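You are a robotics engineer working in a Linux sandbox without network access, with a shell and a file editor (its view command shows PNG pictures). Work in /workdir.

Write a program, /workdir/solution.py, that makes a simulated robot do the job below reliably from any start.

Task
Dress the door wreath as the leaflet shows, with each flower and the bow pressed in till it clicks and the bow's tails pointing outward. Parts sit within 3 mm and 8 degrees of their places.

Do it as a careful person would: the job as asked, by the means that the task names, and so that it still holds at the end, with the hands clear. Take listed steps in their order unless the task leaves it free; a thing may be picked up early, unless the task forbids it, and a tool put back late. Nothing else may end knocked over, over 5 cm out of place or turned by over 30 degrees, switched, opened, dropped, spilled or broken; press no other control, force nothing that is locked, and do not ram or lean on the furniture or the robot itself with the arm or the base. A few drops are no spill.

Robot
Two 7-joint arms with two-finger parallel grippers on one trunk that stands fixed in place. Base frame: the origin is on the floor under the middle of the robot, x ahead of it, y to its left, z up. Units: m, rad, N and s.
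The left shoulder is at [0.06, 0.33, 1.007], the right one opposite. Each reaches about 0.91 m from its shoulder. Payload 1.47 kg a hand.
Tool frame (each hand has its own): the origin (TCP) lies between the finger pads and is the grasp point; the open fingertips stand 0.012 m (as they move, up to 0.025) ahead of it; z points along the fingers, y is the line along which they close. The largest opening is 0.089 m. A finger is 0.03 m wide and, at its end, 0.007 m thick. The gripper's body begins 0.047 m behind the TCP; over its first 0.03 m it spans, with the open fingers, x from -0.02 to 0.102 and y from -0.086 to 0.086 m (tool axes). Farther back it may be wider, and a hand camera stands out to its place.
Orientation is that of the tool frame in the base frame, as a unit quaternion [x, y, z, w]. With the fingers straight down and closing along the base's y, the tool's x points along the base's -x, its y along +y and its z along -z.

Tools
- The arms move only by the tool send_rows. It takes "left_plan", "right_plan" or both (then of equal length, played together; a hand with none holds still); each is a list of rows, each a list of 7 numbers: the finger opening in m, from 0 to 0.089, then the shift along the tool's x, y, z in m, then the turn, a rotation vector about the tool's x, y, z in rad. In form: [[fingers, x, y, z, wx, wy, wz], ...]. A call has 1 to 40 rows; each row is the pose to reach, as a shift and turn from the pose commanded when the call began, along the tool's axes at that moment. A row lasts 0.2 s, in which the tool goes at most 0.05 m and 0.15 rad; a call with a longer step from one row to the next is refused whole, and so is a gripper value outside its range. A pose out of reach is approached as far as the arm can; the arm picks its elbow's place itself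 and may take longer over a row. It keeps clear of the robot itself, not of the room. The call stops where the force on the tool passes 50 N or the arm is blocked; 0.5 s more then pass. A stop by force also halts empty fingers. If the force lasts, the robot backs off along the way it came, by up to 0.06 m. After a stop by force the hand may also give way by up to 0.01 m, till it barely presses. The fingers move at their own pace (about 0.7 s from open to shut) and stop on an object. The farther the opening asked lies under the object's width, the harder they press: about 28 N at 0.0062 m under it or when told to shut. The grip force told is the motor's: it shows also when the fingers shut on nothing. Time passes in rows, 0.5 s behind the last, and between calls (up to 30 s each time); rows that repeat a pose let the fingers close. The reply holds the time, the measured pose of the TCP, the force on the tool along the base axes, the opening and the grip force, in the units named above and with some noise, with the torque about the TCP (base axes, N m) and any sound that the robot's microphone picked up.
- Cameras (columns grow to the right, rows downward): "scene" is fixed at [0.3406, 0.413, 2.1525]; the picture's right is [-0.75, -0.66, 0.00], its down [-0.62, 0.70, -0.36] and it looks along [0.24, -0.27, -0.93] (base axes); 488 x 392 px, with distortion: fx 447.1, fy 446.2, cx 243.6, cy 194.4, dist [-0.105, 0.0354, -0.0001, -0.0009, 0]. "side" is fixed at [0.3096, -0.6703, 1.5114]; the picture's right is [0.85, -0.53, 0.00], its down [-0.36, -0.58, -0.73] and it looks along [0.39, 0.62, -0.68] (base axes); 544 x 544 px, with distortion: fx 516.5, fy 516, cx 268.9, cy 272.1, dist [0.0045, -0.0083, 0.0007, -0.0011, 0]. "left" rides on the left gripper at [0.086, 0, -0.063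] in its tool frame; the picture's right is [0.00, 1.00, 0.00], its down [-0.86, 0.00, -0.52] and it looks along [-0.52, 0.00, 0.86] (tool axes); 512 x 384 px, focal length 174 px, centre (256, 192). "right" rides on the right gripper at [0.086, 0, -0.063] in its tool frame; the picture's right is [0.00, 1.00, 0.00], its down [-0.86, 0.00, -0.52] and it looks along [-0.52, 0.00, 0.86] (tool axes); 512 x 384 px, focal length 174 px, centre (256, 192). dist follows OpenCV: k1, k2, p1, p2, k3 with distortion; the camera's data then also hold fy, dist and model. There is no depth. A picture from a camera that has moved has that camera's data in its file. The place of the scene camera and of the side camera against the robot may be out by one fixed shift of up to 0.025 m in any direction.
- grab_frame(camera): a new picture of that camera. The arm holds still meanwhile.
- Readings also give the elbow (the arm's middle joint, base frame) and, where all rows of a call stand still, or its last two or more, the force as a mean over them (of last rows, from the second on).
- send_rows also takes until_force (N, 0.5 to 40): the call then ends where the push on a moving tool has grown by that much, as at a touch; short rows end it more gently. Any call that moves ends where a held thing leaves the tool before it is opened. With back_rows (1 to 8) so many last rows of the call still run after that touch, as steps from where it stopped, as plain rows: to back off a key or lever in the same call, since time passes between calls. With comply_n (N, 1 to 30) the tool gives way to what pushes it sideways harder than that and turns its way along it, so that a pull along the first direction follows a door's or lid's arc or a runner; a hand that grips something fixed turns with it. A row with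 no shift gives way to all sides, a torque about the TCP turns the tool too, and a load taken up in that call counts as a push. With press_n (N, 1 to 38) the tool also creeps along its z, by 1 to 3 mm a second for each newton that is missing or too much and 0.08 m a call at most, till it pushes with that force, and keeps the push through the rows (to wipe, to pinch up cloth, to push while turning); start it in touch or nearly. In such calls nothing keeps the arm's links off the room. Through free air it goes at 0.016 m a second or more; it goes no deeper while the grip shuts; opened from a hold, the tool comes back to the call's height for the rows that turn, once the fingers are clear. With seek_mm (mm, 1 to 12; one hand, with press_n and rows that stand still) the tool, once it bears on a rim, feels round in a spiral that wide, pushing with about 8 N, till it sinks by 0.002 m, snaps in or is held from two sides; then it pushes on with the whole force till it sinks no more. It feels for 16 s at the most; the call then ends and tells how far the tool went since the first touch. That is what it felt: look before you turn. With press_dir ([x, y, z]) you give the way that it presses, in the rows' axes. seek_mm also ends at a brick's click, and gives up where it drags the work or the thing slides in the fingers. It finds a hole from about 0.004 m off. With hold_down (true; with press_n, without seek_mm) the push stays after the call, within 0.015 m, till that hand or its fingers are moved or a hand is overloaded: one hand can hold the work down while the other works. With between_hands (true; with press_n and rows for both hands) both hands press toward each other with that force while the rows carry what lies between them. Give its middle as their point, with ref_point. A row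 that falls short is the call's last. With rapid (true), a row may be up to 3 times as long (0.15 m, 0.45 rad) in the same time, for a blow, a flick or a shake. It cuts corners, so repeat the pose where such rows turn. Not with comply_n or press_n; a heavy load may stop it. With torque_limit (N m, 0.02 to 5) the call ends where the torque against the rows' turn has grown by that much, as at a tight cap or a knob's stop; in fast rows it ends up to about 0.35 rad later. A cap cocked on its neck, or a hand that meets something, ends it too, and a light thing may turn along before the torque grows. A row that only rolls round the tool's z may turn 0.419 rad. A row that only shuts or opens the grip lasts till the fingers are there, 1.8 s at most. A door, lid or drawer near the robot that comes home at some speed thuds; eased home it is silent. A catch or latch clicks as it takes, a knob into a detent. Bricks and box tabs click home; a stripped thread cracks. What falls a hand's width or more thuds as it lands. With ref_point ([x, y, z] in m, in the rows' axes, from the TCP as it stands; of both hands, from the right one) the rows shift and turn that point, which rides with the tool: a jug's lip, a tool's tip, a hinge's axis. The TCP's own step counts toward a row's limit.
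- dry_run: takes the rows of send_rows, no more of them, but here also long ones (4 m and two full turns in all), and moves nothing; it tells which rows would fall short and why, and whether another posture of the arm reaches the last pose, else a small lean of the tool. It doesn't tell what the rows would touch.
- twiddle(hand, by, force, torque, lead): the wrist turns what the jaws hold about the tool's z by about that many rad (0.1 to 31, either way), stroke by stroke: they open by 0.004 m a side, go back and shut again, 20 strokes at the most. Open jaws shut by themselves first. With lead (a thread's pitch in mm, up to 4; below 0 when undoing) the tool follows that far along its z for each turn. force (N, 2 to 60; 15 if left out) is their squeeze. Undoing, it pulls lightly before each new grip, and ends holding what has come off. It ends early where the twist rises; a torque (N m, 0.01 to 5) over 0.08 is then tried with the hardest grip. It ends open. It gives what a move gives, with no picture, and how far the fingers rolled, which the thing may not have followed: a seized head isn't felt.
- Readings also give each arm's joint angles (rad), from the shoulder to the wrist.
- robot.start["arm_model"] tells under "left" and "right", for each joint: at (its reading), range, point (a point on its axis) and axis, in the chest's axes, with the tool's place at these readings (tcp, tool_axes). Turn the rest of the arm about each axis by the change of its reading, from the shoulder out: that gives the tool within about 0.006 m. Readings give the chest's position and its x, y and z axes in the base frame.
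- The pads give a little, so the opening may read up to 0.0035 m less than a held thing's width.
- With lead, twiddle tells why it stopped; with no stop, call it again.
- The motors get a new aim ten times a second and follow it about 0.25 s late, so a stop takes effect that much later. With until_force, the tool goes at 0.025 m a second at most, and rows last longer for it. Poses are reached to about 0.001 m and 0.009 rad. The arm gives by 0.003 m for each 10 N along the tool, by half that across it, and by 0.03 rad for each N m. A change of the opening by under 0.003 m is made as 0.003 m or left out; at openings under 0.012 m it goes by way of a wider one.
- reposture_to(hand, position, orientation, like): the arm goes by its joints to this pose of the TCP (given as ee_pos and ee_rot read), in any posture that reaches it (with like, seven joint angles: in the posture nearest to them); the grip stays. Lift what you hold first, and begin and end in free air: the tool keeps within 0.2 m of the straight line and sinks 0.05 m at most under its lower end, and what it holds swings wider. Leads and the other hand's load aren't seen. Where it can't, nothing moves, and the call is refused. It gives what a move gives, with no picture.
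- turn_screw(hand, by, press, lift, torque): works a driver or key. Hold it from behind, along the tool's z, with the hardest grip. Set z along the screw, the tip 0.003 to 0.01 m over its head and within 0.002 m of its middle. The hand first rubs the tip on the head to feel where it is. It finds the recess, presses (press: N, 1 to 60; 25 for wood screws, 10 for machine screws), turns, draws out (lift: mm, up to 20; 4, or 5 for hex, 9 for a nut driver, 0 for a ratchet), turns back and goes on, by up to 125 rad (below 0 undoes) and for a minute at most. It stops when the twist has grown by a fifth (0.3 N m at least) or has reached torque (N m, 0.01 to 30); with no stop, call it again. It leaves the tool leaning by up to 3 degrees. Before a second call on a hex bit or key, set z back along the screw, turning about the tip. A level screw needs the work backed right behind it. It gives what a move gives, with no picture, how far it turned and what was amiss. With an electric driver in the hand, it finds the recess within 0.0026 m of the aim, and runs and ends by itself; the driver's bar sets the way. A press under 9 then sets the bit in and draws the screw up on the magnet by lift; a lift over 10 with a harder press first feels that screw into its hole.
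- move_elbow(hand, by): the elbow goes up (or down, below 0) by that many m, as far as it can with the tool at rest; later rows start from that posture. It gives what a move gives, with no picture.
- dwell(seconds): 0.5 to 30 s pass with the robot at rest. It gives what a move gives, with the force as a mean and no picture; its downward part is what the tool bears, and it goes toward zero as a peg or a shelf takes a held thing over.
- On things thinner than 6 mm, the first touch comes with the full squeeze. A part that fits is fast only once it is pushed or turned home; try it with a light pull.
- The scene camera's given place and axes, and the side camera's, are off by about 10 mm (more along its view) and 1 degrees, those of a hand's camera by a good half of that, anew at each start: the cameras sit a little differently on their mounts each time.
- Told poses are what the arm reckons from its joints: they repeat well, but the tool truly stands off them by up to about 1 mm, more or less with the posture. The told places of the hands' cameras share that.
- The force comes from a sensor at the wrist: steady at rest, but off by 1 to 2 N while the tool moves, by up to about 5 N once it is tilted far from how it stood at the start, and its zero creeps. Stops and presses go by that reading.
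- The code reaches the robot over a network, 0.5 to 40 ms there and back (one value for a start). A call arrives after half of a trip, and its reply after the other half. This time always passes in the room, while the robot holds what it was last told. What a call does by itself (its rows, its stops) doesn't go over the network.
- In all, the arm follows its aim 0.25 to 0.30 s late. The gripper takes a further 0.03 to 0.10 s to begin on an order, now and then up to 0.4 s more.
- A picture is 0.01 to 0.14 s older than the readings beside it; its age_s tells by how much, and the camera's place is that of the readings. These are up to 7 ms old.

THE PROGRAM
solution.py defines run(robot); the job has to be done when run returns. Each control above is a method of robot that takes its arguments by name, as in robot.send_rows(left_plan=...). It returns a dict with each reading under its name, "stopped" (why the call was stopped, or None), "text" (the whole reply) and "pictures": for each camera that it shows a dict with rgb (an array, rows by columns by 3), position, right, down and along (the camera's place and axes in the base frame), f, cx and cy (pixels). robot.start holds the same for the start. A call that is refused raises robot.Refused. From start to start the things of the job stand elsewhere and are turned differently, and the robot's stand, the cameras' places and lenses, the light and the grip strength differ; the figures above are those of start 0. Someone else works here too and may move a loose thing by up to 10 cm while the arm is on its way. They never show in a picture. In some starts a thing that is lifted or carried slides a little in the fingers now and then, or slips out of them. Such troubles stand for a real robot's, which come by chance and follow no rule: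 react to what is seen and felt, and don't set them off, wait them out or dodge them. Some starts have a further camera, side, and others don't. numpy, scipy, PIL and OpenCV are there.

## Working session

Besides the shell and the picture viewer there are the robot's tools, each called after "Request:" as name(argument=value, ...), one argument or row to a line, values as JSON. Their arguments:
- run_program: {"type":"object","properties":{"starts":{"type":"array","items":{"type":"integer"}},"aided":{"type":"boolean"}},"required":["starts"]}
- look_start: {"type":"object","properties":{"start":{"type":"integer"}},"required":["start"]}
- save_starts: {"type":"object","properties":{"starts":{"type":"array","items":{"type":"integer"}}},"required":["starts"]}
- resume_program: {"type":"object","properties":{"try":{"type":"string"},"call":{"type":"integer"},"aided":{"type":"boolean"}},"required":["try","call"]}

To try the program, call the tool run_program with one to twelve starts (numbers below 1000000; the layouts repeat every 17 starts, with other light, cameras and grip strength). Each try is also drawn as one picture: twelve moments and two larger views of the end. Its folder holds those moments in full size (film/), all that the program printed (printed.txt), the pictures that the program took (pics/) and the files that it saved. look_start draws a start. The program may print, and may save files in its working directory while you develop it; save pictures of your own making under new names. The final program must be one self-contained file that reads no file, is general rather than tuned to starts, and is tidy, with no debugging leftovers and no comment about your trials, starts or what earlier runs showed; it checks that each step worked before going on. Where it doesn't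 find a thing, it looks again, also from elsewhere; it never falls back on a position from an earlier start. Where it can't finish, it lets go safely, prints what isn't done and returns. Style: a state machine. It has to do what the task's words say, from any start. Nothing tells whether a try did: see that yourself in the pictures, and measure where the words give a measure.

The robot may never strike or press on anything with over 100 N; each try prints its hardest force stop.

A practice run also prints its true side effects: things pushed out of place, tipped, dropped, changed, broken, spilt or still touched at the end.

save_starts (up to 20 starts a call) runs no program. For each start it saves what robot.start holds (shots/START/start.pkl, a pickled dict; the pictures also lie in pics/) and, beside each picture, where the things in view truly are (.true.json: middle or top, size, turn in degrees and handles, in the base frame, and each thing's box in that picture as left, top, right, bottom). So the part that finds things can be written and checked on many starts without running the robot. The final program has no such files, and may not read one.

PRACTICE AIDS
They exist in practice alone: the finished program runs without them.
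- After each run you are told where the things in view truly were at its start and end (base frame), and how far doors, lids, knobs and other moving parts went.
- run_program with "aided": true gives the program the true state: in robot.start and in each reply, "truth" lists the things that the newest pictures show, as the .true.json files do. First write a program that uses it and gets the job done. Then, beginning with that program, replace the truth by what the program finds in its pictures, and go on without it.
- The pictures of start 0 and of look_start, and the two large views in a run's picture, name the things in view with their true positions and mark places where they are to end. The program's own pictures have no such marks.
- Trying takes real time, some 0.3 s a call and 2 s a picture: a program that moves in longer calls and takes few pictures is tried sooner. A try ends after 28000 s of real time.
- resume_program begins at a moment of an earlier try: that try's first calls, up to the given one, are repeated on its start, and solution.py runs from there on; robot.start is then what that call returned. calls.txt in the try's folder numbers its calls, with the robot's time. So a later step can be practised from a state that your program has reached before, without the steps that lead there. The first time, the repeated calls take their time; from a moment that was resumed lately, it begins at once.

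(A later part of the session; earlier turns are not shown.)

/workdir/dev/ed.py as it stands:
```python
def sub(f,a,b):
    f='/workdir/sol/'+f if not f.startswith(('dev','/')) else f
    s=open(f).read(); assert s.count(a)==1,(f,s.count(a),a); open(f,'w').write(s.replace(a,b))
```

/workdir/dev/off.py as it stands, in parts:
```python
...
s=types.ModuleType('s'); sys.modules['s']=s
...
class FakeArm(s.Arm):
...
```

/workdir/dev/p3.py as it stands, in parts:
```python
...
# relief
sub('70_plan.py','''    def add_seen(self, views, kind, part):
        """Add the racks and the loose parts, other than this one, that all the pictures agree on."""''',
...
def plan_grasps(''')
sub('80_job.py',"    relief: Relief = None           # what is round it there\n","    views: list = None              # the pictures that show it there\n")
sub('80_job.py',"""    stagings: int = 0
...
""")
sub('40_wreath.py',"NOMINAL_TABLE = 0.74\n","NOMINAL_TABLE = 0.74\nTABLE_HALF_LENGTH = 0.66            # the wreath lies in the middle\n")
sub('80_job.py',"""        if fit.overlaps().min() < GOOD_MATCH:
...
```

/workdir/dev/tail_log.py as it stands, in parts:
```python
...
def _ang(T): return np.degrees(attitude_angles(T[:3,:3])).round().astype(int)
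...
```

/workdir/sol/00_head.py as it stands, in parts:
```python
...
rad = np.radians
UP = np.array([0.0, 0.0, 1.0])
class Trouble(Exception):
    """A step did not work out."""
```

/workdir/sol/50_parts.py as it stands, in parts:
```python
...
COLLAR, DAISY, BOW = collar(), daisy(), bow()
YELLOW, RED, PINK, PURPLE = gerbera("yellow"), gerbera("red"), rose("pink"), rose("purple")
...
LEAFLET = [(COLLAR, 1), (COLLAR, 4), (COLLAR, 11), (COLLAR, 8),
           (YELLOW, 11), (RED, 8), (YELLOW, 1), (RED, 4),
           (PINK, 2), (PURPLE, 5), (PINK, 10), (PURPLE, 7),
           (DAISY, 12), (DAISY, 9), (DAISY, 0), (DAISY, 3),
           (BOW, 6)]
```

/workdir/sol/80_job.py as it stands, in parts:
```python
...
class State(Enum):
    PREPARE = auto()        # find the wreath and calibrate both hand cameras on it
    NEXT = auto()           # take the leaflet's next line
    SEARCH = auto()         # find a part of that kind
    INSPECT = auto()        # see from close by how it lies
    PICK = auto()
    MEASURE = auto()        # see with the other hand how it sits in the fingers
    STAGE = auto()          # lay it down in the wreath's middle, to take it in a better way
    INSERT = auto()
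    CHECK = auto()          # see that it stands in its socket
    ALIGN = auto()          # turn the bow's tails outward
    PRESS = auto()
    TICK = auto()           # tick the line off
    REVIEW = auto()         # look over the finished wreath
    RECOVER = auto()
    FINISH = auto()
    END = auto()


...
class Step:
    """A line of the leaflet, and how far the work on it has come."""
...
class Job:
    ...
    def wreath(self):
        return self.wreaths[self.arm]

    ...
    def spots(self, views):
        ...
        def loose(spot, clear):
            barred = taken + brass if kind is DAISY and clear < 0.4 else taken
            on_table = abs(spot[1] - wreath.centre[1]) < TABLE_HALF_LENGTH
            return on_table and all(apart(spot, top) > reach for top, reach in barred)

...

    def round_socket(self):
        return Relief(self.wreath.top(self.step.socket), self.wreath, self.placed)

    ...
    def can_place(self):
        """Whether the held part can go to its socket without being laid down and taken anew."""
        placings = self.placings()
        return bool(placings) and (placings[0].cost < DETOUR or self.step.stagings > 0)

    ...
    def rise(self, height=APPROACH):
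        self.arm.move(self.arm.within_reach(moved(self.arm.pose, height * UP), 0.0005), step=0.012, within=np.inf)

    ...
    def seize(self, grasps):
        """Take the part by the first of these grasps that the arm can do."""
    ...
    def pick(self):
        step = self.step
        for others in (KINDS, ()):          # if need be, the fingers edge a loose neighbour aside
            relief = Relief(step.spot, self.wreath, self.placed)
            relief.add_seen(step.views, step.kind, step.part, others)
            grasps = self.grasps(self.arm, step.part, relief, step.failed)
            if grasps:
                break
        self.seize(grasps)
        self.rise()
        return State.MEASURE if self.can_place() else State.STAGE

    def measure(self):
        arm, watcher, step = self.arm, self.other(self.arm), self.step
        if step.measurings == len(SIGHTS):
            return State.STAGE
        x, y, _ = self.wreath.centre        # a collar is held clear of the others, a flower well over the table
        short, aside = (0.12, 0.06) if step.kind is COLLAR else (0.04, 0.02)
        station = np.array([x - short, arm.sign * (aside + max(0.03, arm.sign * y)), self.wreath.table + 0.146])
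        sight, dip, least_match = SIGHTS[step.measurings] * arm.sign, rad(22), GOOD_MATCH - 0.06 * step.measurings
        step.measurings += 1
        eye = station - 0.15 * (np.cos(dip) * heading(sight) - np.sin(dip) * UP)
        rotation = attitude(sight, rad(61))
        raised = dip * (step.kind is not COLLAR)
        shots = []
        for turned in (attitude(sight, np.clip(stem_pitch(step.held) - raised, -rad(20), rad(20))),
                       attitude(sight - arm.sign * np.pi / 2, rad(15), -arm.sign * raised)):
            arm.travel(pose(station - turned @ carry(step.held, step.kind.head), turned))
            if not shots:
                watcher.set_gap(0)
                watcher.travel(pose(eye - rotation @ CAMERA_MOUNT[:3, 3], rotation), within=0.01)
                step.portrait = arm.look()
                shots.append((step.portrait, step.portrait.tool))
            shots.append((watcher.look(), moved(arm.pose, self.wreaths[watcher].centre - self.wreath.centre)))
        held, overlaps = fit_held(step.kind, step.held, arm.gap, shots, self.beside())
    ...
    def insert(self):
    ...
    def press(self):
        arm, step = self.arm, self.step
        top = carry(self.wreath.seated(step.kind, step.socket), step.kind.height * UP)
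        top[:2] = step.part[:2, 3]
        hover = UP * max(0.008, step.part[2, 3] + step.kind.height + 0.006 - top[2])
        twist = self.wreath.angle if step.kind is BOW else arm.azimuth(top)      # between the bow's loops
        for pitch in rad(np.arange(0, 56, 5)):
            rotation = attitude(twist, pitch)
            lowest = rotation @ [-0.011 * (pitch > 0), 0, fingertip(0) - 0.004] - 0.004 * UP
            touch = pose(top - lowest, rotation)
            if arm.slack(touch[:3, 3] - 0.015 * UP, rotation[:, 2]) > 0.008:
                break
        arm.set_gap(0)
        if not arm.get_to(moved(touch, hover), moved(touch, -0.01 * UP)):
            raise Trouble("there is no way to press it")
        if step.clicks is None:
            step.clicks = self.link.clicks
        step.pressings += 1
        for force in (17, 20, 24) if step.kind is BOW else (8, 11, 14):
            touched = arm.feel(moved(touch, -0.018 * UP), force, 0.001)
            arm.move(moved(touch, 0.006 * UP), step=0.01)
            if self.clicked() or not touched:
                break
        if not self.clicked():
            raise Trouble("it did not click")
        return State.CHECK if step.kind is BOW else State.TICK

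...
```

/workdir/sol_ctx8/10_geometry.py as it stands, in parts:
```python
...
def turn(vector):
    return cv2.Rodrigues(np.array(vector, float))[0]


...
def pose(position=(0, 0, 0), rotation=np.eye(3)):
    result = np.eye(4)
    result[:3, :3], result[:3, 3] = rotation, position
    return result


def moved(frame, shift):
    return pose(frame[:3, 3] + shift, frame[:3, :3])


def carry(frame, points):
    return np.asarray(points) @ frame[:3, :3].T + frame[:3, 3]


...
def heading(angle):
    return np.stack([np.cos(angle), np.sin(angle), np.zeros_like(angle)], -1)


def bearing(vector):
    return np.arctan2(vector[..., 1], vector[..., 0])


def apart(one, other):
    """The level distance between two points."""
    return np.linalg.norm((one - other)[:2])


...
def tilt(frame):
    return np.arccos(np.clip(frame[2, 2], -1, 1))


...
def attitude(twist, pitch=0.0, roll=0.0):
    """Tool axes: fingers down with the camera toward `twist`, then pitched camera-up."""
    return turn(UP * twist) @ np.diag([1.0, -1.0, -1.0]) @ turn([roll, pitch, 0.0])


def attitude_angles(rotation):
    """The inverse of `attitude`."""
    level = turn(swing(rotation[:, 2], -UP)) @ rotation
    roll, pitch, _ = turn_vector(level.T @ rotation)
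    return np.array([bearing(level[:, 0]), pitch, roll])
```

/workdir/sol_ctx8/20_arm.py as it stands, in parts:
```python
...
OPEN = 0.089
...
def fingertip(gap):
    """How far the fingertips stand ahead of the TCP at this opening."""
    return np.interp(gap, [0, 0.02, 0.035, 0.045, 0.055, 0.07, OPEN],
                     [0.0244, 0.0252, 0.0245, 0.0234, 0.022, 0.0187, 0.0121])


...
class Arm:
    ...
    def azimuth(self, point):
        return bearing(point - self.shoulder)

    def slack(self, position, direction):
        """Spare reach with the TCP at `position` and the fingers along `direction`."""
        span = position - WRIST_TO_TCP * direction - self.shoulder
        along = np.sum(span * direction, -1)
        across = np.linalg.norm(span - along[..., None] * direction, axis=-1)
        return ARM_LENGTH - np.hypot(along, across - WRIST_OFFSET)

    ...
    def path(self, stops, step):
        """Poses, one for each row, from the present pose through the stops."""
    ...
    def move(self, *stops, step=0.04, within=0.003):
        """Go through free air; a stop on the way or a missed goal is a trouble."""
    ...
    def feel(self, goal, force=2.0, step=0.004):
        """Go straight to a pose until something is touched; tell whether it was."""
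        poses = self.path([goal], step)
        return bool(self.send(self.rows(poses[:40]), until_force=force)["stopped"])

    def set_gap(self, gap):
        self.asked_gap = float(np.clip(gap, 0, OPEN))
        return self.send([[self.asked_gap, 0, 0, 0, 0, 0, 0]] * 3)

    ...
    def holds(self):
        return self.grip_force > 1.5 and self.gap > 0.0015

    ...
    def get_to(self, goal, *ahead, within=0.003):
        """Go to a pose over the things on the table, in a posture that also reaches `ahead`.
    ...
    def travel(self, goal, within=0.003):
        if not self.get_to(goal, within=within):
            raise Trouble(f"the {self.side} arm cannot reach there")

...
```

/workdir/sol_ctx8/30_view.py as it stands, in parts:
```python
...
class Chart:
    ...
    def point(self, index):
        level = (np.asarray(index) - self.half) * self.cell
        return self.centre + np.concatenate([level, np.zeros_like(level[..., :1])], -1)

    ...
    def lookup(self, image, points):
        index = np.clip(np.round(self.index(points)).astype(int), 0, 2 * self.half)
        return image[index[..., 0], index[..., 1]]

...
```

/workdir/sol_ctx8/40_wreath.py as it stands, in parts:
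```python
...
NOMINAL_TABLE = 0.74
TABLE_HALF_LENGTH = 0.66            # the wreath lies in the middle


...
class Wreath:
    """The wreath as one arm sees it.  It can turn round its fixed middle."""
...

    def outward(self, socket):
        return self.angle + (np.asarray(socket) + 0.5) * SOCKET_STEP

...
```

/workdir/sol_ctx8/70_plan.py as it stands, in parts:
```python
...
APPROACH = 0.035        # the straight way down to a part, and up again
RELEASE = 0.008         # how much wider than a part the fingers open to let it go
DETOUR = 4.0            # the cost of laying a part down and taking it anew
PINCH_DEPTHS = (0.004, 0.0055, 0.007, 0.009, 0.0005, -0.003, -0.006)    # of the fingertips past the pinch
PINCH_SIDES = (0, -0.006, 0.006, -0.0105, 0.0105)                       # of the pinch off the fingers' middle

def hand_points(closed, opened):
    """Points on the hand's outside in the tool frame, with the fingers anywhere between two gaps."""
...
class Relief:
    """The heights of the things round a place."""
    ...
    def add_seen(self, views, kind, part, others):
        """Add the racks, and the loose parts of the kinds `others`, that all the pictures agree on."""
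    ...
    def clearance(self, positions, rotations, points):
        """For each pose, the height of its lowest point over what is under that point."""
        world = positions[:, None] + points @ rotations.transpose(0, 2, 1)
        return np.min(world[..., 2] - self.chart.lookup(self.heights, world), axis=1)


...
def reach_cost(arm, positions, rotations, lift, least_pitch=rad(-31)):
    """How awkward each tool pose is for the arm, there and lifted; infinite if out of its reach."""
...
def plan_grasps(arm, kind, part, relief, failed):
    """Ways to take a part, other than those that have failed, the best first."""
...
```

```bash
cd /workdir && cp -r sol sol_031 && python - <<'E'
import sys; sys.path.insert(0,'dev')
from ed import sub
sub('40_wreath.py','''TABLE_HALF_LENGTH = 0.66            # the wreath lies in the middle
''','''TABLE_HALF_LENGTH, TABLE_FRONT = 0.66, 0.21         # how far the table's edges are from the wreath's middle
''')
sub('40_wreath.py','''    def outward(self, socket):''','''    def on_table(self, spot, margin=0.0):
        x, y, _ = spot - self.centre
        return x > margin - TABLE_FRONT and abs(y) < TABLE_HALF_LENGTH - margin

    def outward(self, socket):''')
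sub('80_job.py','''            on_table = abs(spot[1] - wreath.centre[1]) < TABLE_HALF_LENGTH
            return on_table and all(''','''            return wreath.on_table(spot, -0.03) and all(''')
sub('70_plan.py','''DETOUR = 4.0            # the cost of laying a part down and taking it anew
''','''DETOUR = 4.0            # the cost of laying a part down and taking it anew
DRAG_LENGTH = 0.045
''')
open('sol/70_plan.py','a').write('''

def fingertip_on(point, rotation):
    """The tool pose in which the shut fingers rest on a point."""
    corner = [-0.011 * (rotation[2, 0] > 0.01), 0, fingertip(0) - 0.004]
    return pose(point + 0.004 * UP - rotation @ corner, rotation)


def plan_drag(arm, kind, part, relief, wreath):
    """A tool pose with the shut fingers on top of a part, and a shift to where it can be taken; or None."""
    def is_open(shift):
        spare = relief.clearance(part[:3, 3] + np.outer([0.6, 1], shift), part[None, :3, :3], kind.points)
        return spare.min() > -0.004 and wreath.on_table(head + shift, 0.06)

    def grasp_cost(shift):
        return min((grasp.cost for grasp in plan_grasps(arm, kind, moved(part, shift), relief, ())), default=np.inf)

    def is_top(point):
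        return points[np.linalg.norm((points - point)[:, :2], axis=1) < 0.012, 2].max() < point[2] + 0.0015

    points, head = carry(part, kind.points), carry(part, kind.head)
    shifts = filter(is_open, DRAG_LENGTH * heading(arm.azimuth(head) + rad([180, 135, 225, 90, 270, 45, 315, 0])))
    tops = sorted(filter(is_top, points), key=lambda top: 0.3 * apart(top, head) - top[2])
    rotations = np.array([attitude(arm.azimuth(head), pitch) for pitch in rad(range(0, 61, 5))])
    for shift, top in product(sorted(shifts, key=grasp_cost), tops):
        starts, cost = np.array([fingertip_on(top, rotation)[:3, 3] for rotation in rotations]), 0
        for positions in (starts, starts + shift / 2, starts + shift):
            clear = relief.clearance(positions, rotations, hand_points(0, 0)) > 0.001
            cost = cost + np.where(clear, reach_cost(arm, positions - 0.003 * UP, rotations, APPROACH), np.inf)
        if np.isfinite(cost).any():
            return pose(starts[cost.argmin()], rotations[cost.argmin()]), shift
    return None
''')
sub('80_job.py','''    PICK = auto()
''','''    PICK = auto()
    DRAG = auto()           # bring it with a fingertip to where the hand has reach and room to take it
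''')
sub('80_job.py','''            if grasps:
                break
        self.seize(grasps)
        self.rise()
        return State.MEASURE if self.can_place() else State.STAGE
''','''            if grasps:
                break
        in_rack = step.kind is not COLLAR and tilt(step.part) < rad(15)
        if not grasps and not in_rack:
            return State.DRAG
        self.seize(grasps)
        self.rise()
        return State.MEASURE if self.can_place() else State.STAGE

    def drag(self):
        arm, step = self.arm, self.step
        step.failed = []
        plan = plan_drag(arm, step.kind, step.part, self.round_part(()), self.wreath)
        if plan is None:
            step.spot = None
            raise Trouble("it can be neither taken nor dragged")
        touch, shift = plan
        arm.set_gap(0)
        if not arm.get_to(moved(touch, APPROACH * UP), touch):
            raise Trouble("the arm cannot get to it")
        arm.move(moved(touch, 0.012 * UP), step=0.01)
        arm.feel(moved(touch, -0.006 * UP), step=0.001)
        arm.feel(moved(arm.pose, -0.0012 * UP), 6.0, 0.0004)
        arm.feel(moved(arm.pose, shift), 8.0)
        self.rise()
        step.spot = step.spot + shift / 2
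        return State.INSPECT
''')
sub('80_job.py','''            relief = Relief(step.spot, self.wreath, self.placed)
            relief.add_seen(step.views, step.kind, step.part, others)
            grasps = self.grasps(self.arm, step.part, relief, step.failed)
''','''            grasps = self.grasps(self.arm, step.part, self.round_part(others), step.failed)
''')
sub('80_job.py','''    def round_socket(self):''','''    def round_part(self, others):
        step = self.step
        relief = Relief(step.spot, self.wreath, self.placed)
        relief.add_seen(step.views, step.kind, step.part, others)
        return relief

    def round_socket(self):''')
sub('80_job.py','''            rotation = attitude(twist, pitch)
            lowest = rotation @ [-0.011 * (pitch > 0), 0, fingertip(0) - 0.004] - 0.004 * UP
            touch = pose(top - lowest, rotation)
            if arm.slack(touch[:3, 3] - 0.015 * UP, rotation[:, 2]) > 0.008:
''','''            touch = fingertip_on(top, attitude(twist, pitch))
            if arm.slack(touch[:3, 3] - 0.015 * UP, touch[:3, 2]) > 0.008:
''')
E
cat > dev/reach2.py <<'E'
import sys,time; sys.path[:0]=['/workdir/dev']
from off import *
np.set_printoptions(precision=3,suppress=True,linewidth=200)
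a=FakeArm('right'); w=s.Wreath(np.array([0.68,0.05,0.767]),0.0)
for k,yaw,rs in [(s.COLLAR,0,(0.89,0.895,0.9,0.91,0.92,0.93)),(s.YELLOW,90,(0.88,0.89,0.9)),(s.YELLOW,180,(0.9,0.91)),(s.YELLOW,0,(0.91,0.92,0.93)),(s.PINK,90,(0.9,0.91)),(s.PINK,0,(0.9,0.92)),(s.DAISY,120,(0.86,0.89,0.9)),(s.BOW,90,(0.8,0.86,0.89,0.91))]:
    for r in rs:
        R=s.turn(s.UP*np.radians(yaw))@s.turn([0,k.lean,0]); head=np.array([0.06+r,-0.33,0]); foot=head-R@k.head; foot[2]=0.74-np.min(k.points@R[2]); P=s.pose(foot,R)
        t=time.time(); p=s.plan_drag(a,k,P,s.Relief(head,w,[]),w)
        if p is None: print(k.name,yaw,r,None); continue
        T,sh=p; tip=T[:3,3]-s.fingertip_on(np.zeros(3),T[:3,:3])[:3,3]
        print(k.name,yaw,r,'tip',(tip-head-[0,0,0.74])*1000,'pitch',np.degrees(s.attitude_angles(T[:3,:3]))[1].round(),'shift',sh,round(time.time()-t,1))
E
python dev/reach2.py
```

```text
collar 0 0.89 tip [-5.643  7.767 10.   ] pitch 55.0 shift [-0.045  0.     0.   ] 0.6
collar 0 0.895 tip [-9.13   2.967 10.   ] pitch 60.0 shift [-0.045  0.     0.   ] 0.5
collar 0 0.9 tip [-23.119   2.698   3.   ] pitch 50.0 shift [-0.045  0.     0.   ] 0.6
collar 0 0.91 tip [-31.618   5.792   3.   ] pitch 50.0 shift [-0.045  0.     0.   ] 0.6
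collar 0 0.92 tip [-36.096  15.163   2.5  ] pitch 60.0 shift [-0.045  0.     0.   ] 0.6
collar 0 0.93 None
yellow gerbera 90 0.88 tip [  0.    -18.224  40.49 ] pitch 50.0 shift [-0.045  0.     0.   ] 0.4
yellow gerbera 90 0.89 tip [  0.    -18.224  40.49 ] pitch 55.0 shift [-0.045  0.     0.   ] 0.4
yellow gerbera 90 0.9 tip [ -8.158 -17.343  39.545] pitch 60.0 shift [-0.045  0.     0.   ] 0.4
yellow gerbera 180 0.9 None
yellow gerbera 180 0.91 None
yellow gerbera 0 0.91 tip [-18.224   0.     40.49 ] pitch 60.0 shift [-0.045  0.     0.   ] 0.6
yellow gerbera 0 0.92 None
yellow gerbera 0 0.93 None
pink rose 90 0.9 None
pink rose 90 0.91 None
pink rose 0 0.9 tip [-30.674   0.      4.99 ] pitch 45.0 shift [-0.045  0.     0.   ] 1.1
pink rose 0 0.92 None
daisy 120 0.86 tip [  8.746 -15.148  35.959] pitch 45.0 shift [-0.045  0.     0.   ] 0.5
daisy 120 0.89 tip [  2.675 -17.921  35.119] pitch 60.0 shift [-0.045  0.     0.   ] 0.4
daisy 120 0.9 None
bow 90 0.8 tip [ 6.    -5.338 35.325] pitch 25.0 shift [-0.045  0.     0.   ] 0.7
bow 90 0.86 tip [ 6.    -5.338 35.325] pitch 45.0 shift [-0.045  0.     0.   ] 0.6
bow 90 0.89 tip [-6.    -5.338 35.325] pitch 50.0 shift [-0.045  0.     0.   ] 0.6
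bow 90 0.91 tip [-22.     -6.567  38.389] pitch 55.0 shift [-0.045  0.     0.   ] 0.6
```

```bash
cd /workdir && python - <<'E'
import sys; sys.path.insert(0,'dev')
from ed import sub
sub('40_wreath.py','''    def on_table(self, spot, margin=0.0):
        x, y, _ = spot - self.centre
        return x > margin - TABLE_FRONT and abs(y) < TABLE_HALF_LENGTH - margin

''','')
sub('80_job.py','''            return wreath.on_table(spot, -0.03) and all(''','''            on_table = abs(spot[1] - wreath.centre[1]) < TABLE_HALF_LENGTH
            return on_table and all(''')
sub('70_plan.py','''        return spare.min() > -0.004 and wreath.on_table(head + shift, 0.06)
''','''        x, y, _ = head + shift - wreath.centre
        return spare.min() > -0.004 and min(x + TABLE_FRONT, TABLE_HALF_LENGTH - abs(y)) > 0.06
''')
E
cat > dev/tail_drag.py <<'E'
# ---- force one drag for every lying part, steeply pitched when it lies far
_pick=Job.pick
def _pk(self):
    st=self.step
    if not getattr(st,'dragged',0) and (st.kind is COLLAR or tilt(st.part)>rad(15)):
        st.dragged=1; return State.DRAG
    if getattr(st,'before',None) is not None:
        print('   DRAGGED',st.kind.name,'planned',(st.shift*1000).round(),'got',((carry(st.part,st.kind.head)-st.before)*1000).round(),'tilt',round(np.degrees(tilt(st.part)))); st.before=None
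    return _pick(self)
Job.pick=_pk
_pd=plan_drag; _rc=reach_cost
def plan_drag(arm,kind,part,relief,wreath):
    global reach_cost
    far=apart(part[:3,3],arm.shoulder)>0.62
    def rc(a,p,r,*x):
        c=_rc(a,p,r,*x)
        return np.where(r[:,2,0]>np.sin(rad(52)),c,np.inf) if far and len(r)==13 else c
    reach_cost=rc; r=_pd(arm,kind,part,relief,wreath); reach_cost=_rc
    st=CUR['job'].step
    if r: st.before,st.shift=carry(part,kind.head),r[1]; print('   plan drag',_ang(r[0]),'stem bearing',round(np.degrees(bearing(part[:3,2]))),'tilt',round(np.degrees(tilt(part))))
    return r
E
./mk.sh "VERBOSE=False
$(cat dev/tail_drag.py)"
```

```text
(no output)
```

Request:
run_program(
  starts=[74,72],
  aided=true,
)

```text
start 74: the program ran to its end; ended at 1895 s after 1347 calls; force stops 0; side effects: none; picture: runs/032_start74/film.png
truly, at the start (base frame, m): leaf collar middle [0.726, 0.413, 0.745], turned -98.0 degrees; leaf collar middle [0.778, 0.273, 0.745], turned -140.0 degrees; leaf collar middle [0.82, -0.17, 0.745], turned 58.0 degrees; leaf collar middle [0.884, -0.383, 0.745], turned -7.0 degrees; blue ribbon bow middle [0.755, -0.476, 0.759], turned -23.0 degrees; purple paper rose middle [0.558, -0.403, 0.752], turned -61.0 degrees; red paper gerbera middle [0.56, 0.422, 0.762], turned -90.0 degrees; white paper daisy middle [0.633, 0.52, 0.758], turned -44.0 degrees; pink paper rose middle [0.764, -0.276, 0.752], turned -32.0 degrees; yellow paper gerbera middle [0.522, -0.289, 0.761], turned 144.0 degrees; white paper daisy middle [0.56, 0.278, 0.762], turned -90.0 degrees; white paper daisy middle [0.627, -0.429, 0.758], turned 5.0 degrees; yellow paper gerbera middle [0.636, 0.422, 0.762], turned -90.0 degrees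; pink paper rose middle [0.522, 0.508, 0.752], turned 153.0 degrees; white paper daisy middle [0.507, -0.173, 0.758], turned -66.0 degrees; red paper gerbera middle [0.635, -0.241, 0.762], turned -89.0 degrees
truly, at the end (base frame, m): leaf collar middle [0.613, 0.151, 0.766], turned -129.0 degrees; leaf collar middle [0.77, 0.13, 0.766], turned -153.0 degrees; leaf collar middle [0.769, -0.029, 0.766], turned 70.0 degrees; leaf collar middle [0.611, -0.047, 0.766], turned 27.0 degrees; blue ribbon bow middle [0.548, 0.052, 0.767], turned -91.0 degrees; purple paper rose middle [0.573, -0.004, 0.77], turned 73.0 degrees; red paper gerbera middle [0.612, 0.15, 0.77], turned -117.0 degrees; white paper daisy middle [0.666, 0.17, 0.766], turned -77.0 degrees; pink paper rose middle [0.722, -0.062, 0.77], turned -117.0 degrees; yellow paper gerbera middle [0.769, -0.029, 0.77], turned 56.0 degrees; white paper daisy middle [0.797, 0.079, 0.766], turned -117.0 degrees; white paper daisy middle [0.665, -0.068, 0.766], turned 62.0 degrees; yellow paper gerbera middle [0.77, 0.13, 0.77], turned -121.0 degrees; pink paper rose middle [0.723, 0.163, 0.77], turned -42.0 degrees; white paper daisy middle [0.796, 0.021, 0.766], turned -35.0 degrees; red paper gerbera middle [0.611, -0.047, 0.77], turned -76.0 degrees
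[1869] press r
    [1879] heard: snap
   feel 17 True [0 0 0] left [ 1.3 -0.  19.4] dF [-0.3 -0.6  0.6] 
  [1880] check r
   fit #256 q0.88 at [0.548 0.052 0.768] tilt 0 | err [-0.3  0.   0.9] true tilt 0 yawerr 0.3
  [1887] review r
  [1891] finish r
The wreath is dressed.
.                                                                                                                                                                                                                                                                                                                                                                                                                                                                                                                                                                                                                                                                                                                                                                                                                                                                                                                                                                                                                                                                                                                                                                                                                                                                                                                                                                                                                                                                                                                                                                                                                                                                                                                                                                                                                                                                                                                                                                                                                                                                                                                                                                                                            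                                                                            
real 1748 pictures 259

start 72: the program ran to its end; ended at 1748 s after 1294 calls; force stops 0; side effects: none; picture: runs/032_start72/film.png
truly, at the start (base frame, m): leaf collar middle [0.866, 0.327, 0.745], turned -91.0 degrees; leaf collar middle [0.829, 0.203, 0.745], turned 164.0 degrees; leaf collar middle [0.745, -0.265, 0.745], turned -26.0 degrees; leaf collar middle [0.73, -0.371, 0.745], turned -2.0 degrees; blue ribbon bow middle [0.857, -0.492, 0.759], turned -119.0 degrees; purple paper rose middle [0.881, -0.326, 0.752], turned 79.0 degrees; red paper gerbera middle [0.673, 0.309, 0.762], turned 2.0 degrees; white paper daisy middle [0.5, 0.157, 0.758], turned -40.0 degrees; pink paper rose middle [0.701, -0.534, 0.752], turned -96.0 degrees; yellow paper gerbera middle [0.549, -0.469, 0.758], turned -144.0 degrees; white paper daisy middle [0.528, 0.417, 0.758], turned -5.0 degrees; white paper daisy middle [0.636, -0.278, 0.762], turned -90.0 degrees; yellow paper gerbera middle [0.613, 0.414, 0.758], turned 45.0 degrees; pink paper rose middle [0.709, 0.193, 0.752], turned 73.0 degrees; white paper daisy middle [0.509, -0.378, 0.758], turned 168.0 degrees; red paper gerbera middle [0.515, -0.252, 0.758], turned 43.0 degrees
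truly, at the end (base frame, m): leaf collar middle [0.613, 0.051, 0.766], turned -117.0 degrees; leaf collar middle [0.77, 0.03, 0.766], turned 157.0 degrees; leaf collar middle [0.611, -0.147, 0.766], turned -18.0 degrees; leaf collar middle [0.769, -0.128, 0.766], turned 18.0 degrees; blue ribbon bow middle [0.548, -0.048, 0.767], turned -90.0 degrees; purple paper rose middle [0.573, -0.104, 0.77], turned 75.0 degrees; red paper gerbera middle [0.613, 0.051, 0.77], turned -26.0 degrees; white paper daisy middle [0.797, -0.021, 0.766], turned -77.0 degrees; pink paper rose middle [0.722, -0.161, 0.77], turned 176.0 degrees; yellow paper gerbera middle [0.769, -0.129, 0.77], turned 167.0 degrees; white paper daisy middle [0.667, 0.07, 0.766], turned -49.0 degrees; white paper daisy middle [0.665, -0.168, 0.766], turned -85.0 degrees; yellow paper gerbera middle [0.771, 0.03, 0.77], turned 16.0 degrees; pink paper rose middle [0.724, 0.063, 0.77], turned -175.0 degrees; white paper daisy middle [0.796, -0.079, 0.766], turned -144.0 degrees; red paper gerbera middle [0.611, -0.147, 0.77], turned 67.0 degrees
1722] press r
    [1732] heard: snap
   feel 17 True [0 0 0] left [ 0.1  0.3 19. ] dF [-0.7 -0.5  0.9] 
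  [1733] check r
   fit #250 q0.90 at [ 0.548 -0.048  0.768] tilt 0 | err [0.3 0.1 1.3] true tilt 0 yawerr -0.2
  [1740] review r
  [1744] finish r
The wreath is dressed.
.                                                                                                                                                                                                                                                                                                                                                                                                                                                                                                                                                                                                                                                                                                                                                                                                                                                                                                                                                                                                                                                                                                                                                                                                                                                                                                                                                                                                                                                                                                                                                                                                                                                                                                                                                                                                                                                                                                                                                                                                                                                                                                                                                                                                                                                                                        
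real 1638 pictures 253
```

```bash
cd /workdir; for d in runs/032_*; do echo "# $d"; grep -A3 'plan drag' $d/printed.txt | grep -v '^--' | sed 's/left.*dF/dF/' | paste - - - - | sed 's/  */ /g' | cut -c1-200 ; grep 'DRAGGED\|heard: [^s]\|STOP' $d/printed.txt; grep -v '^ \|^\[\|^\.\|^real\|^$' $d/printed.txt; done
```

```text
# runs/032_start72
 plan drag [-9 55 0] stem bearing 124 tilt 0	 feel 2.0 True [-9 55 0] dF [ 0.1 -0.2 0.9] 	 feel 6.0 False [-9 55 0] dF [0.4 0.4 0.5] 	 feel 8.0 False [-9 55 0] dF [ 0.4 -0.1 1.7] 
 plan drag [ 0 55 0] stem bearing -28 tilt 0	 feel 2.0 True [ 0 55 0] dF [ 0.4 -0.1 0.9] 	 feel 6.0 False [ 0 55 0] dF [0.4 0. 1. ] 	 feel 8.0 True [ 0 55 0] dF [-0.6 0.2 -1.7] 
 plan drag [-3 55 0] stem bearing -136 tilt 0	 feel 2.0 True [-3 55 0] dF [0.1 0. 0.6] 	 feel 6.0 False [-4 55 0] dF [-0.1 -0.1 1.9] 	 feel 8.0 False [-3 55 0] dF [-0.2 0. -2.6] 
 plan drag [ 5 55 0] stem bearing -122 tilt 0	 feel 2.0 True [ 5 55 0] dF [0.2 0. 1.1] 	 feel 6.0 False [ 5 55 0] dF [ 0.6 -0.1 1.7] 	 feel 8.0 True [ 6 55 0] dF [-1.2 -0.7 0.5] 
 plan drag [-13 55 0] stem bearing -108 tilt 57	 feel 2.0 True [-13 55 0] dF [ 0.2 -0.3 0.8] 	 feel 6.0 False [-13 55 0] dF [ 0.3 -0.2 1.6] 	 feel 8.0 False [-13 55 0] dF [-0.2 0.2 -2.7] 
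 plan drag [-17 55 0] stem bearing 87 tilt 59	 feel 2.0 True [-17 55 0] dF [ 0.4 -0.2 0.9] 	 feel 6.0 False [-17 55 0] dF [0. 0. 1.7] 	 feel 8.0 True [-17 55 0] dF [ 0. 0.9 -0.6] 
 plan drag [ 0 55 0] stem bearing -101 tilt 60	 feel 2.0 True [ 0 55 0] dF [-0.1 0.2 1.2] 	 feel 6.0 False [ 0 55 0] dF [-0.1 -0.1 1.3] 	 feel 8.0 False [ 0 55 0] dF [-0.1 -0.2 -2.3] 
   DRAGGED collar planned [-44.   7.   0.] got [-42.   7.  -0.] tilt 0
   DRAGGED collar planned [-45.   0.   0.] got [-33.   0.   1.] tilt 0
   DRAGGED collar planned [ 3. 45.  0.] got [-2.  3.  0.] tilt 0
   DRAGGED collar planned [-35.  29.   0.] got [-1.  0.  0.] tilt 0
   DRAGGED pink rose planned [10. 44.  0.] got [-4.  1. -0.] tilt 58
   DRAGGED pink rose planned [-13. -43.   0.] got [-4. -3. -0.] tilt 61
   DRAGGED purple rose planned [-45.   0.   0.] got [-4.  1. -1.] tilt 60
collar, pick: the fingers did not get hold of it
pink rose, insert: it has slid in the fingers on the way
The wreath is dressed.
# runs/032_start74
 plan drag [-5 55 0] stem bearing 21 tilt 0	 feel 2.0 True [-5 55 0] dF [0.1 0.2 0.4] 	 feel 6.0 False [-4 55 0] dF [-0.1 -0.1 0.3] 	 feel 8.0 False [-4 55 0] dF [ 0.7 -1.2 3.7] 
 plan drag [ 7 55 0] stem bearing 67 tilt 0	 feel 2.0 True [ 7 55 0] dF [0.2 0.3 0.3] 	 feel 6.0 False [ 7 55 0] dF [-0.3 -0.8 1.2] 	 feel 8.0 True [ 7 55 0] dF [ 0. 0.3 -0.8] 
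 plan drag [12 55 0] stem bearing 34 tilt 0	 feel 2.0 True [12 55 0] dF [ 0.1 -0.4 0.7] 	 feel 6.0 False [12 55 0] dF [0.2 0.3 1.1] 	 feel 8.0 False [12 55 0] dF [ 0.1 -0.1 0.3] 
 plan drag [-4 55 0] stem bearing -133 tilt 0	 feel 2.0 True [-4 55 0] dF [-0.2 -0.2 0.3] 	 feel 6.0 False [-4 55 0] dF [0.3 0.1 0.9] 	 feel 8.0 False [-4 55 0] dF [ 0.7 -0.2 2.9] 
 plan drag [20 0 0] stem bearing -25 tilt 60	 feel 2.0 True [20 0 0] dF [0.2 0. 0.4] 	 feel 6.0 False [21 0 0] dF [0. 0.2 2.2] 	 feel 8.0 False [21 0 0] dF [ 0.1 -0.4 -2.5] 
 plan drag [ 5 55 0] stem bearing -75 tilt 60	 feel 2.0 True [ 5 55 0] dF [-0.1 0.1 0.7] 	 feel 6.0 False [ 5 55 0] dF [0.1 0.2 1.5] 	 feel 8.0 False [ 5 55 0] dF [ 0. -0.6 -2. ] 
 plan drag [ 5 55 0] stem bearing 150 tilt 59	 feel 2.0 True [ 5 55 0] dF [-0.3 0. 0.8] 	 feel 6.0 False [ 5 55 0] dF [-0.2 0.1 1.4] 	 feel 8.0 False [ 5 55 0] dF [ 0.5 -0.1 -2.2] 
 plan drag [-8 0 0] stem bearing 151 tilt 63	 feel 2.0 True [-8 0 0] dF [ 0.2 -0.3 0.5] 	 feel 6.0 False [-8 0 0] dF [0.3 0.5 1.4] 	 feel 8.0 True [-8 0 0] dF [-0.3 -0.7 0.3] 
 plan drag [-10 0 0] stem bearing 168 tilt 22	 feel 2.0 True [-10 0 0] dF [0.1 0. 0.6] 	 feel 6.0 False [-10 0 0] dF [-0.1 0. 1.5] 	 feel 8.0 False [-10 0 0] dF [ 0. -0.1 -2.1] 
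   DRAGGED collar planned [-29.  34.   0.] got [-28.  28.  -0.] tilt 0
   DRAGGED collar planned [-6. 45.  0.] got [-0. -1. -0.] tilt 0
   DRAGGED collar planned [-44.  -9.   0.] got [-29.  -8.  -0.] tilt 0
   DRAGGED collar planned [-45.   3.   0.] got [-44.   3.   0.] tilt 0
   STOP [563] stopped in row 3 (right hand): the held thing left the tool; the commanded pose is now the measured one
   DRAGGED pink rose planned [42. 16.  0.] got [38. -2. -7.] tilt 178
   DRAGGED purple rose planned [-45.  -4.   0.] got [-12.  -1.  -1.] tilt 60
   DRAGGED pink rose planned [-45.  -4.   0.] got [-2. -3.  0.] tilt 61
   DRAGGED purple rose planned [ -6. -45.   0.] got [0. 0. 0.] tilt 63
   DRAGGED daisy planned [ 26. -37.   0.] got [ 16. -23. -12.] tilt 51
yellow gerbera, measure: it is not clear how it sits in the fingers
daisy, pick: the fingers met something on the way down
The wreath is dressed.
```

```bash
cd /workdir && grep -A7 '== bow\|== yellow gerbera 11\|== daisy 12' runs/032_start72/printed.txt | cut -c1-150; grep -c drag runs/032_start72/printed.txt; grep -B4 -A12 'no longer' runs/032_start74/printed.txt | cut -c1-150; grep -A12 '== collar 8' runs/032_start74/printed.txt | cut -c1-150
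```

```text
[548] == yellow gerbera 11
  [548] inspect r
   fit #90 q0.94 at [ 0.549 -0.469  0.758] tilt 0 | err [ 0.1 -0.3  0.1] true tilt 0
  [557] pick r
   feel 2.0 False [64 10  0] left [ 0.5 -0.5 -0.5] dF [-0.1 -0.3  0. ] 
   grip True w0.0515 asked 0.0479 gap 0.0508 f 7.4
  [574] measure r
   held #94 q[0.88, 0.78, 0.79] foot moved [-0.4  0.7 -0.5] turned [-2. -0. -0.] at [ 0.638 -0.066  0.876] tilt 22 | err [ 0.2 -0.1  0.5] true tilt 22
--
[1310] == daisy 12
  [1310] inspect r
   fit #192 q0.93 at [ 0.509 -0.378  0.759] tilt 0 | err [-0.2 -0.4  0.6] true tilt 0
  [1320] pick r
   feel 2.0 False [-6 20  0] left [ 0.5 -0.9  0.3] dF [ 0.8 -0.2  0.3] 
   grip True w0.0433 asked 0.0397 gap 0.0428 f 6.9
  [1336] measure r
   held #196 q[0.94, 0.85, 0.81] foot moved [0.2 0.7 0. ] turned [ 0. -0.  0.] at [ 0.637 -0.065  0.871] tilt 22 | err [-0.2 -0.6  0.5] true tilt 22
--
[1623] == bow 6
  [1623] inspect l
   fit #236 q0.93 at [ 0.856 -0.492  0.76 ] tilt 0 | err [-0.6  0.1  0.6] true tilt 0 yawerr 0.5
  [1636] pick r
   feel 2.0 False [-29  30   0] left [-0.1  0.1  0.3] dF [-0.1  0.2 -0.1] 
   grip True w0.0595 asked 0.0559 gap 0.0588 f 8.7
  [1650] measure r
   held #240 q[0.91, 0.67, 0.78] foot moved [-2.   0.1  0.1] turned [ 1. -2.  1.] at [ 0.635 -0.058  0.88 ] tilt 24 | err [-0.6  0.3  0.1] true tilt 2
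14
[442] == collar 8
  [442] inspect r
   fit #72 q0.81 at [ 0.884 -0.383  0.744] tilt 0 | err [ 0.5  0.4 -0.6] true tilt 0
  [451] drag r
   plan drag [-4 55  0] stem bearing -133 tilt 0
   feel 2.0 True [-4 55  0] left [0.4 0.1 7.4] dF [-0.2 -0.2  0.3] 
   feel 6.0 False [-4 55  0] left [-0.1 -0.1  0.7] dF [0.3 0.1 0.9] 
   feel 8.0 False [-4 55  0] left [-0.   0.3  1.6] dF [ 0.7 -0.2  2.9] 
  [468] inspect r
   reposture right True [ 0.73 -0.37  0.95] [-4 35  0] [ 0.   0.7 -0.3  1.3 -2.2 -0.3  2.3]
   fit #75 q0.82 at [ 0.84  -0.379  0.745] tilt 0 | err [ 0.1 -0.2 -0.2] true tilt 0
   DRAGGED collar planned [-45.   3.   0.] got [-44.   3.   0.] tilt 0
  [480] pick r
```

```bash
cd /workdir && python - <<'E'
import sys; sys.path.insert(0,'dev')
from ed import sub
sub('70_plan.py','''    tops = sorted(filter(is_top, points), key=lambda top: 0.3 * apart(top, head) - top[2])
    rotations = np.array([attitude(arm.azimuth(head), pitch) for pitch in rad(range(0, 61, 5))])
    for shift, top in product(sorted(shifts, key=grasp_cost), tops):
        starts, cost = np.array([fingertip_on(top, rotation)[:3, 3] for rotation in rotations]), 0
        for positions in (starts, starts + shift / 2, starts + shift):
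            clear = relief.clearance(positions, rotations, hand_points(0, 0)) > 0.001
            cost = cost + np.where(clear, reach_cost(arm, positions - 0.003 * UP, rotations, APPROACH), np.inf)
        if np.isfinite(cost).any():
            return pose(starts[cost.argmin()], rotations[cost.argmin()]), shift
    return None
''','''    rotations = np.array([attitude(arm.azimuth(head), pitch) for pitch in rad(range(0, 61, 5))])
    if tilt(part) < rad(15) and relief.chart.lookup(relief.heights, head) > part[2, 3] + 0.012:
        return None                 # it stands in a hole
    for shift in sorted(shifts, key=grasp_cost):
        for top in sorted(filter(is_top, points), key=lambda top: 0.3 * apart(top, head - shift / 2) - top[2]):
            starts, cost = np.array([fingertip_on(top, rotation)[:3, 3] for rotation in rotations]), 0
            for positions in (starts, starts + shift / 2, starts + shift):
                clear = relief.clearance(positions, rotations, hand_points(0, 0)) > 0.001
                cost = cost + np.where(clear, reach_cost(arm, positions - 0.003 * UP, rotations, APPROACH), np.inf)
            if np.isfinite(cost).any():
                return pose(starts[cost.argmin()], rotations[cost.argmin()]), shift
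    return None
''')
sub('80_job.py','''            if grasps:
                break
        in_rack = step.kind is not COLLAR and tilt(step.part) < rad(15)
        if not grasps and not in_rack:
            return State.DRAG
        self.seize(grasps)
        self.rise()
        return State.MEASURE if self.can_place() else State.STAGE
''','''            if grasps:
                self.seize(grasps)
                self.rise()
                return State.MEASURE if self.can_place() else State.STAGE
        return State.DRAG
''')
sub('80_job.py','''        arm.feel(moved(arm.pose, -0.0012 * UP), 6.0, 0.0004)
        arm.feel(moved(arm.pose, shift), 8.0)
''','''        arm.feel(moved(arm.pose, -0.0018 * UP), 6.0, 0.0006)
        arm.feel(moved(arm.pose, shift), 10.0)
''')
E
python dev/reach2.py | cut -c1-90 | grep 'collar\|bow'
cat > dev/tail_stress.py <<'E'
# ---- many drops of a few parts
exec_drops={'collar':3,'purple rose':2,'bow':9}
LEAFLET[:]=[(COLLAR,4),(COLLAR,8),(RED,8),(RED,4),(PURPLE,5),(PURPLE,7),(BOW,6)]
_rng=np.random.default_rng()
_asend=Arm.send
def _as(self,rows,**o):
    j=CUR['job']; st=j.step
    if self is j.arm and st.held is not None and getattr(st,'dropped',0)<exec_drops.get(st.kind.name,0) and CUR['state'] in ('measure','insert') and not o and len(rows)>=5 and self.pose[2,3]>0.79 and _rng.random()<(0.15 if CUR['state']=='measure' else 0.6):
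        st.dropped=getattr(st,'dropped',0)+1; st.states=st.searches=st.stagings=0
        k=_rng.integers(1,len(rows)-1)
        rows=[r if n<k else [min(OPEN,r[0]+0.014)]+r[1:] for n,r in enumerate(rows[:k+3])]
        _asend(self,rows); self.set_gap(self.asked_gap)
        raise Trouble(f'DROP at {self.pose[:3,3].round(2)}')
    return _asend(self,rows,**o)
Arm.send=_as
_fin=Job.finish
def _fi(self):
    st=self.step; line=(st.kind,st.socket)
    if line not in self.placed and line in LEAFLET and len(self.wreaths)==2:
        print('GIVEN UP',st.kind.name,st.socket)
        if st.held is not None and self.arm.holds():
            self.arm.travel(pose([0.6,0.58*self.arm.sign,0.82],attitude(0,0.3)),within=1); self.arm.set_gap(OPEN)
        LEAFLET.remove(line); self.step=Step(*line); return State.NEXT
    return _fin(self)
Job.finish=_fi
_pick=Job.pick
def _pk(self):
    st=self.step
    if getattr(st,'before',None) is not None:
        print('DRAGGED',st.kind.name,'from',st.before.round(3),'planned',(st.shift*1000).round()[:2],'got',((carry(st.part,st.kind.head)-st.before)*1000).round(),'tilt',st.tilt0,'->',round(np.degrees(tilt(st.part)))); st.before=None
    return _pick(self)
Job.pick=_pk
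_pd=plan_drag
def plan_drag(arm,kind,part,relief,wreath):
    r=_pd(arm,kind,part,relief,wreath); st=CUR['job'].step
    if r: st.before,st.shift,st.tilt0=carry(part,kind.head),r[1],round(np.degrees(tilt(part)))
    return r
MOST_STATES=40
E
./mk.sh "VERBOSE=False
$(cat dev/tail_stress.py)"
```

```text
collar 0 0.89 tip [-5.643  7.767 10.   ] pitch 55.0 shift [-0.045  0.     0.   ] 0.4
collar 0 0.895 tip [-9.13   2.967 10.   ] pitch 60.0 shift [-0.045  0.     0.   ] 0.4
collar 0 0.9 tip [-16.524  16.393   3.   ] pitch 60.0 shift [-0.045  0.     0.   ] 0.5
collar 0 0.91 tip [-31.618   5.792   3.   ] pitch 50.0 shift [-0.045  0.     0.   ] 0.4
collar 0 0.92 tip [-36.096  15.163   2.5  ] pitch 60.0 shift [-0.045  0.     0.   ] 0.4
collar 0 0.93 None
bow 90 0.8 tip [22.    -6.567 38.389] pitch 30.0 shift [-0.045  0.     0.   ] 0.4
bow 90 0.86 tip [22.    -6.567 38.389] pitch 50.0 shift [-0.045  0.     0.   ] 0.3
bow 90 0.89 tip [-6.    -5.338 35.325] pitch 50.0 shift [-0.045  0.     0.   ] 0.4
bow 90 0.91 tip [-22.     -6.567  38.389] pitch 55.0 shift [-0.045  0.     0.   ] 0.3
```

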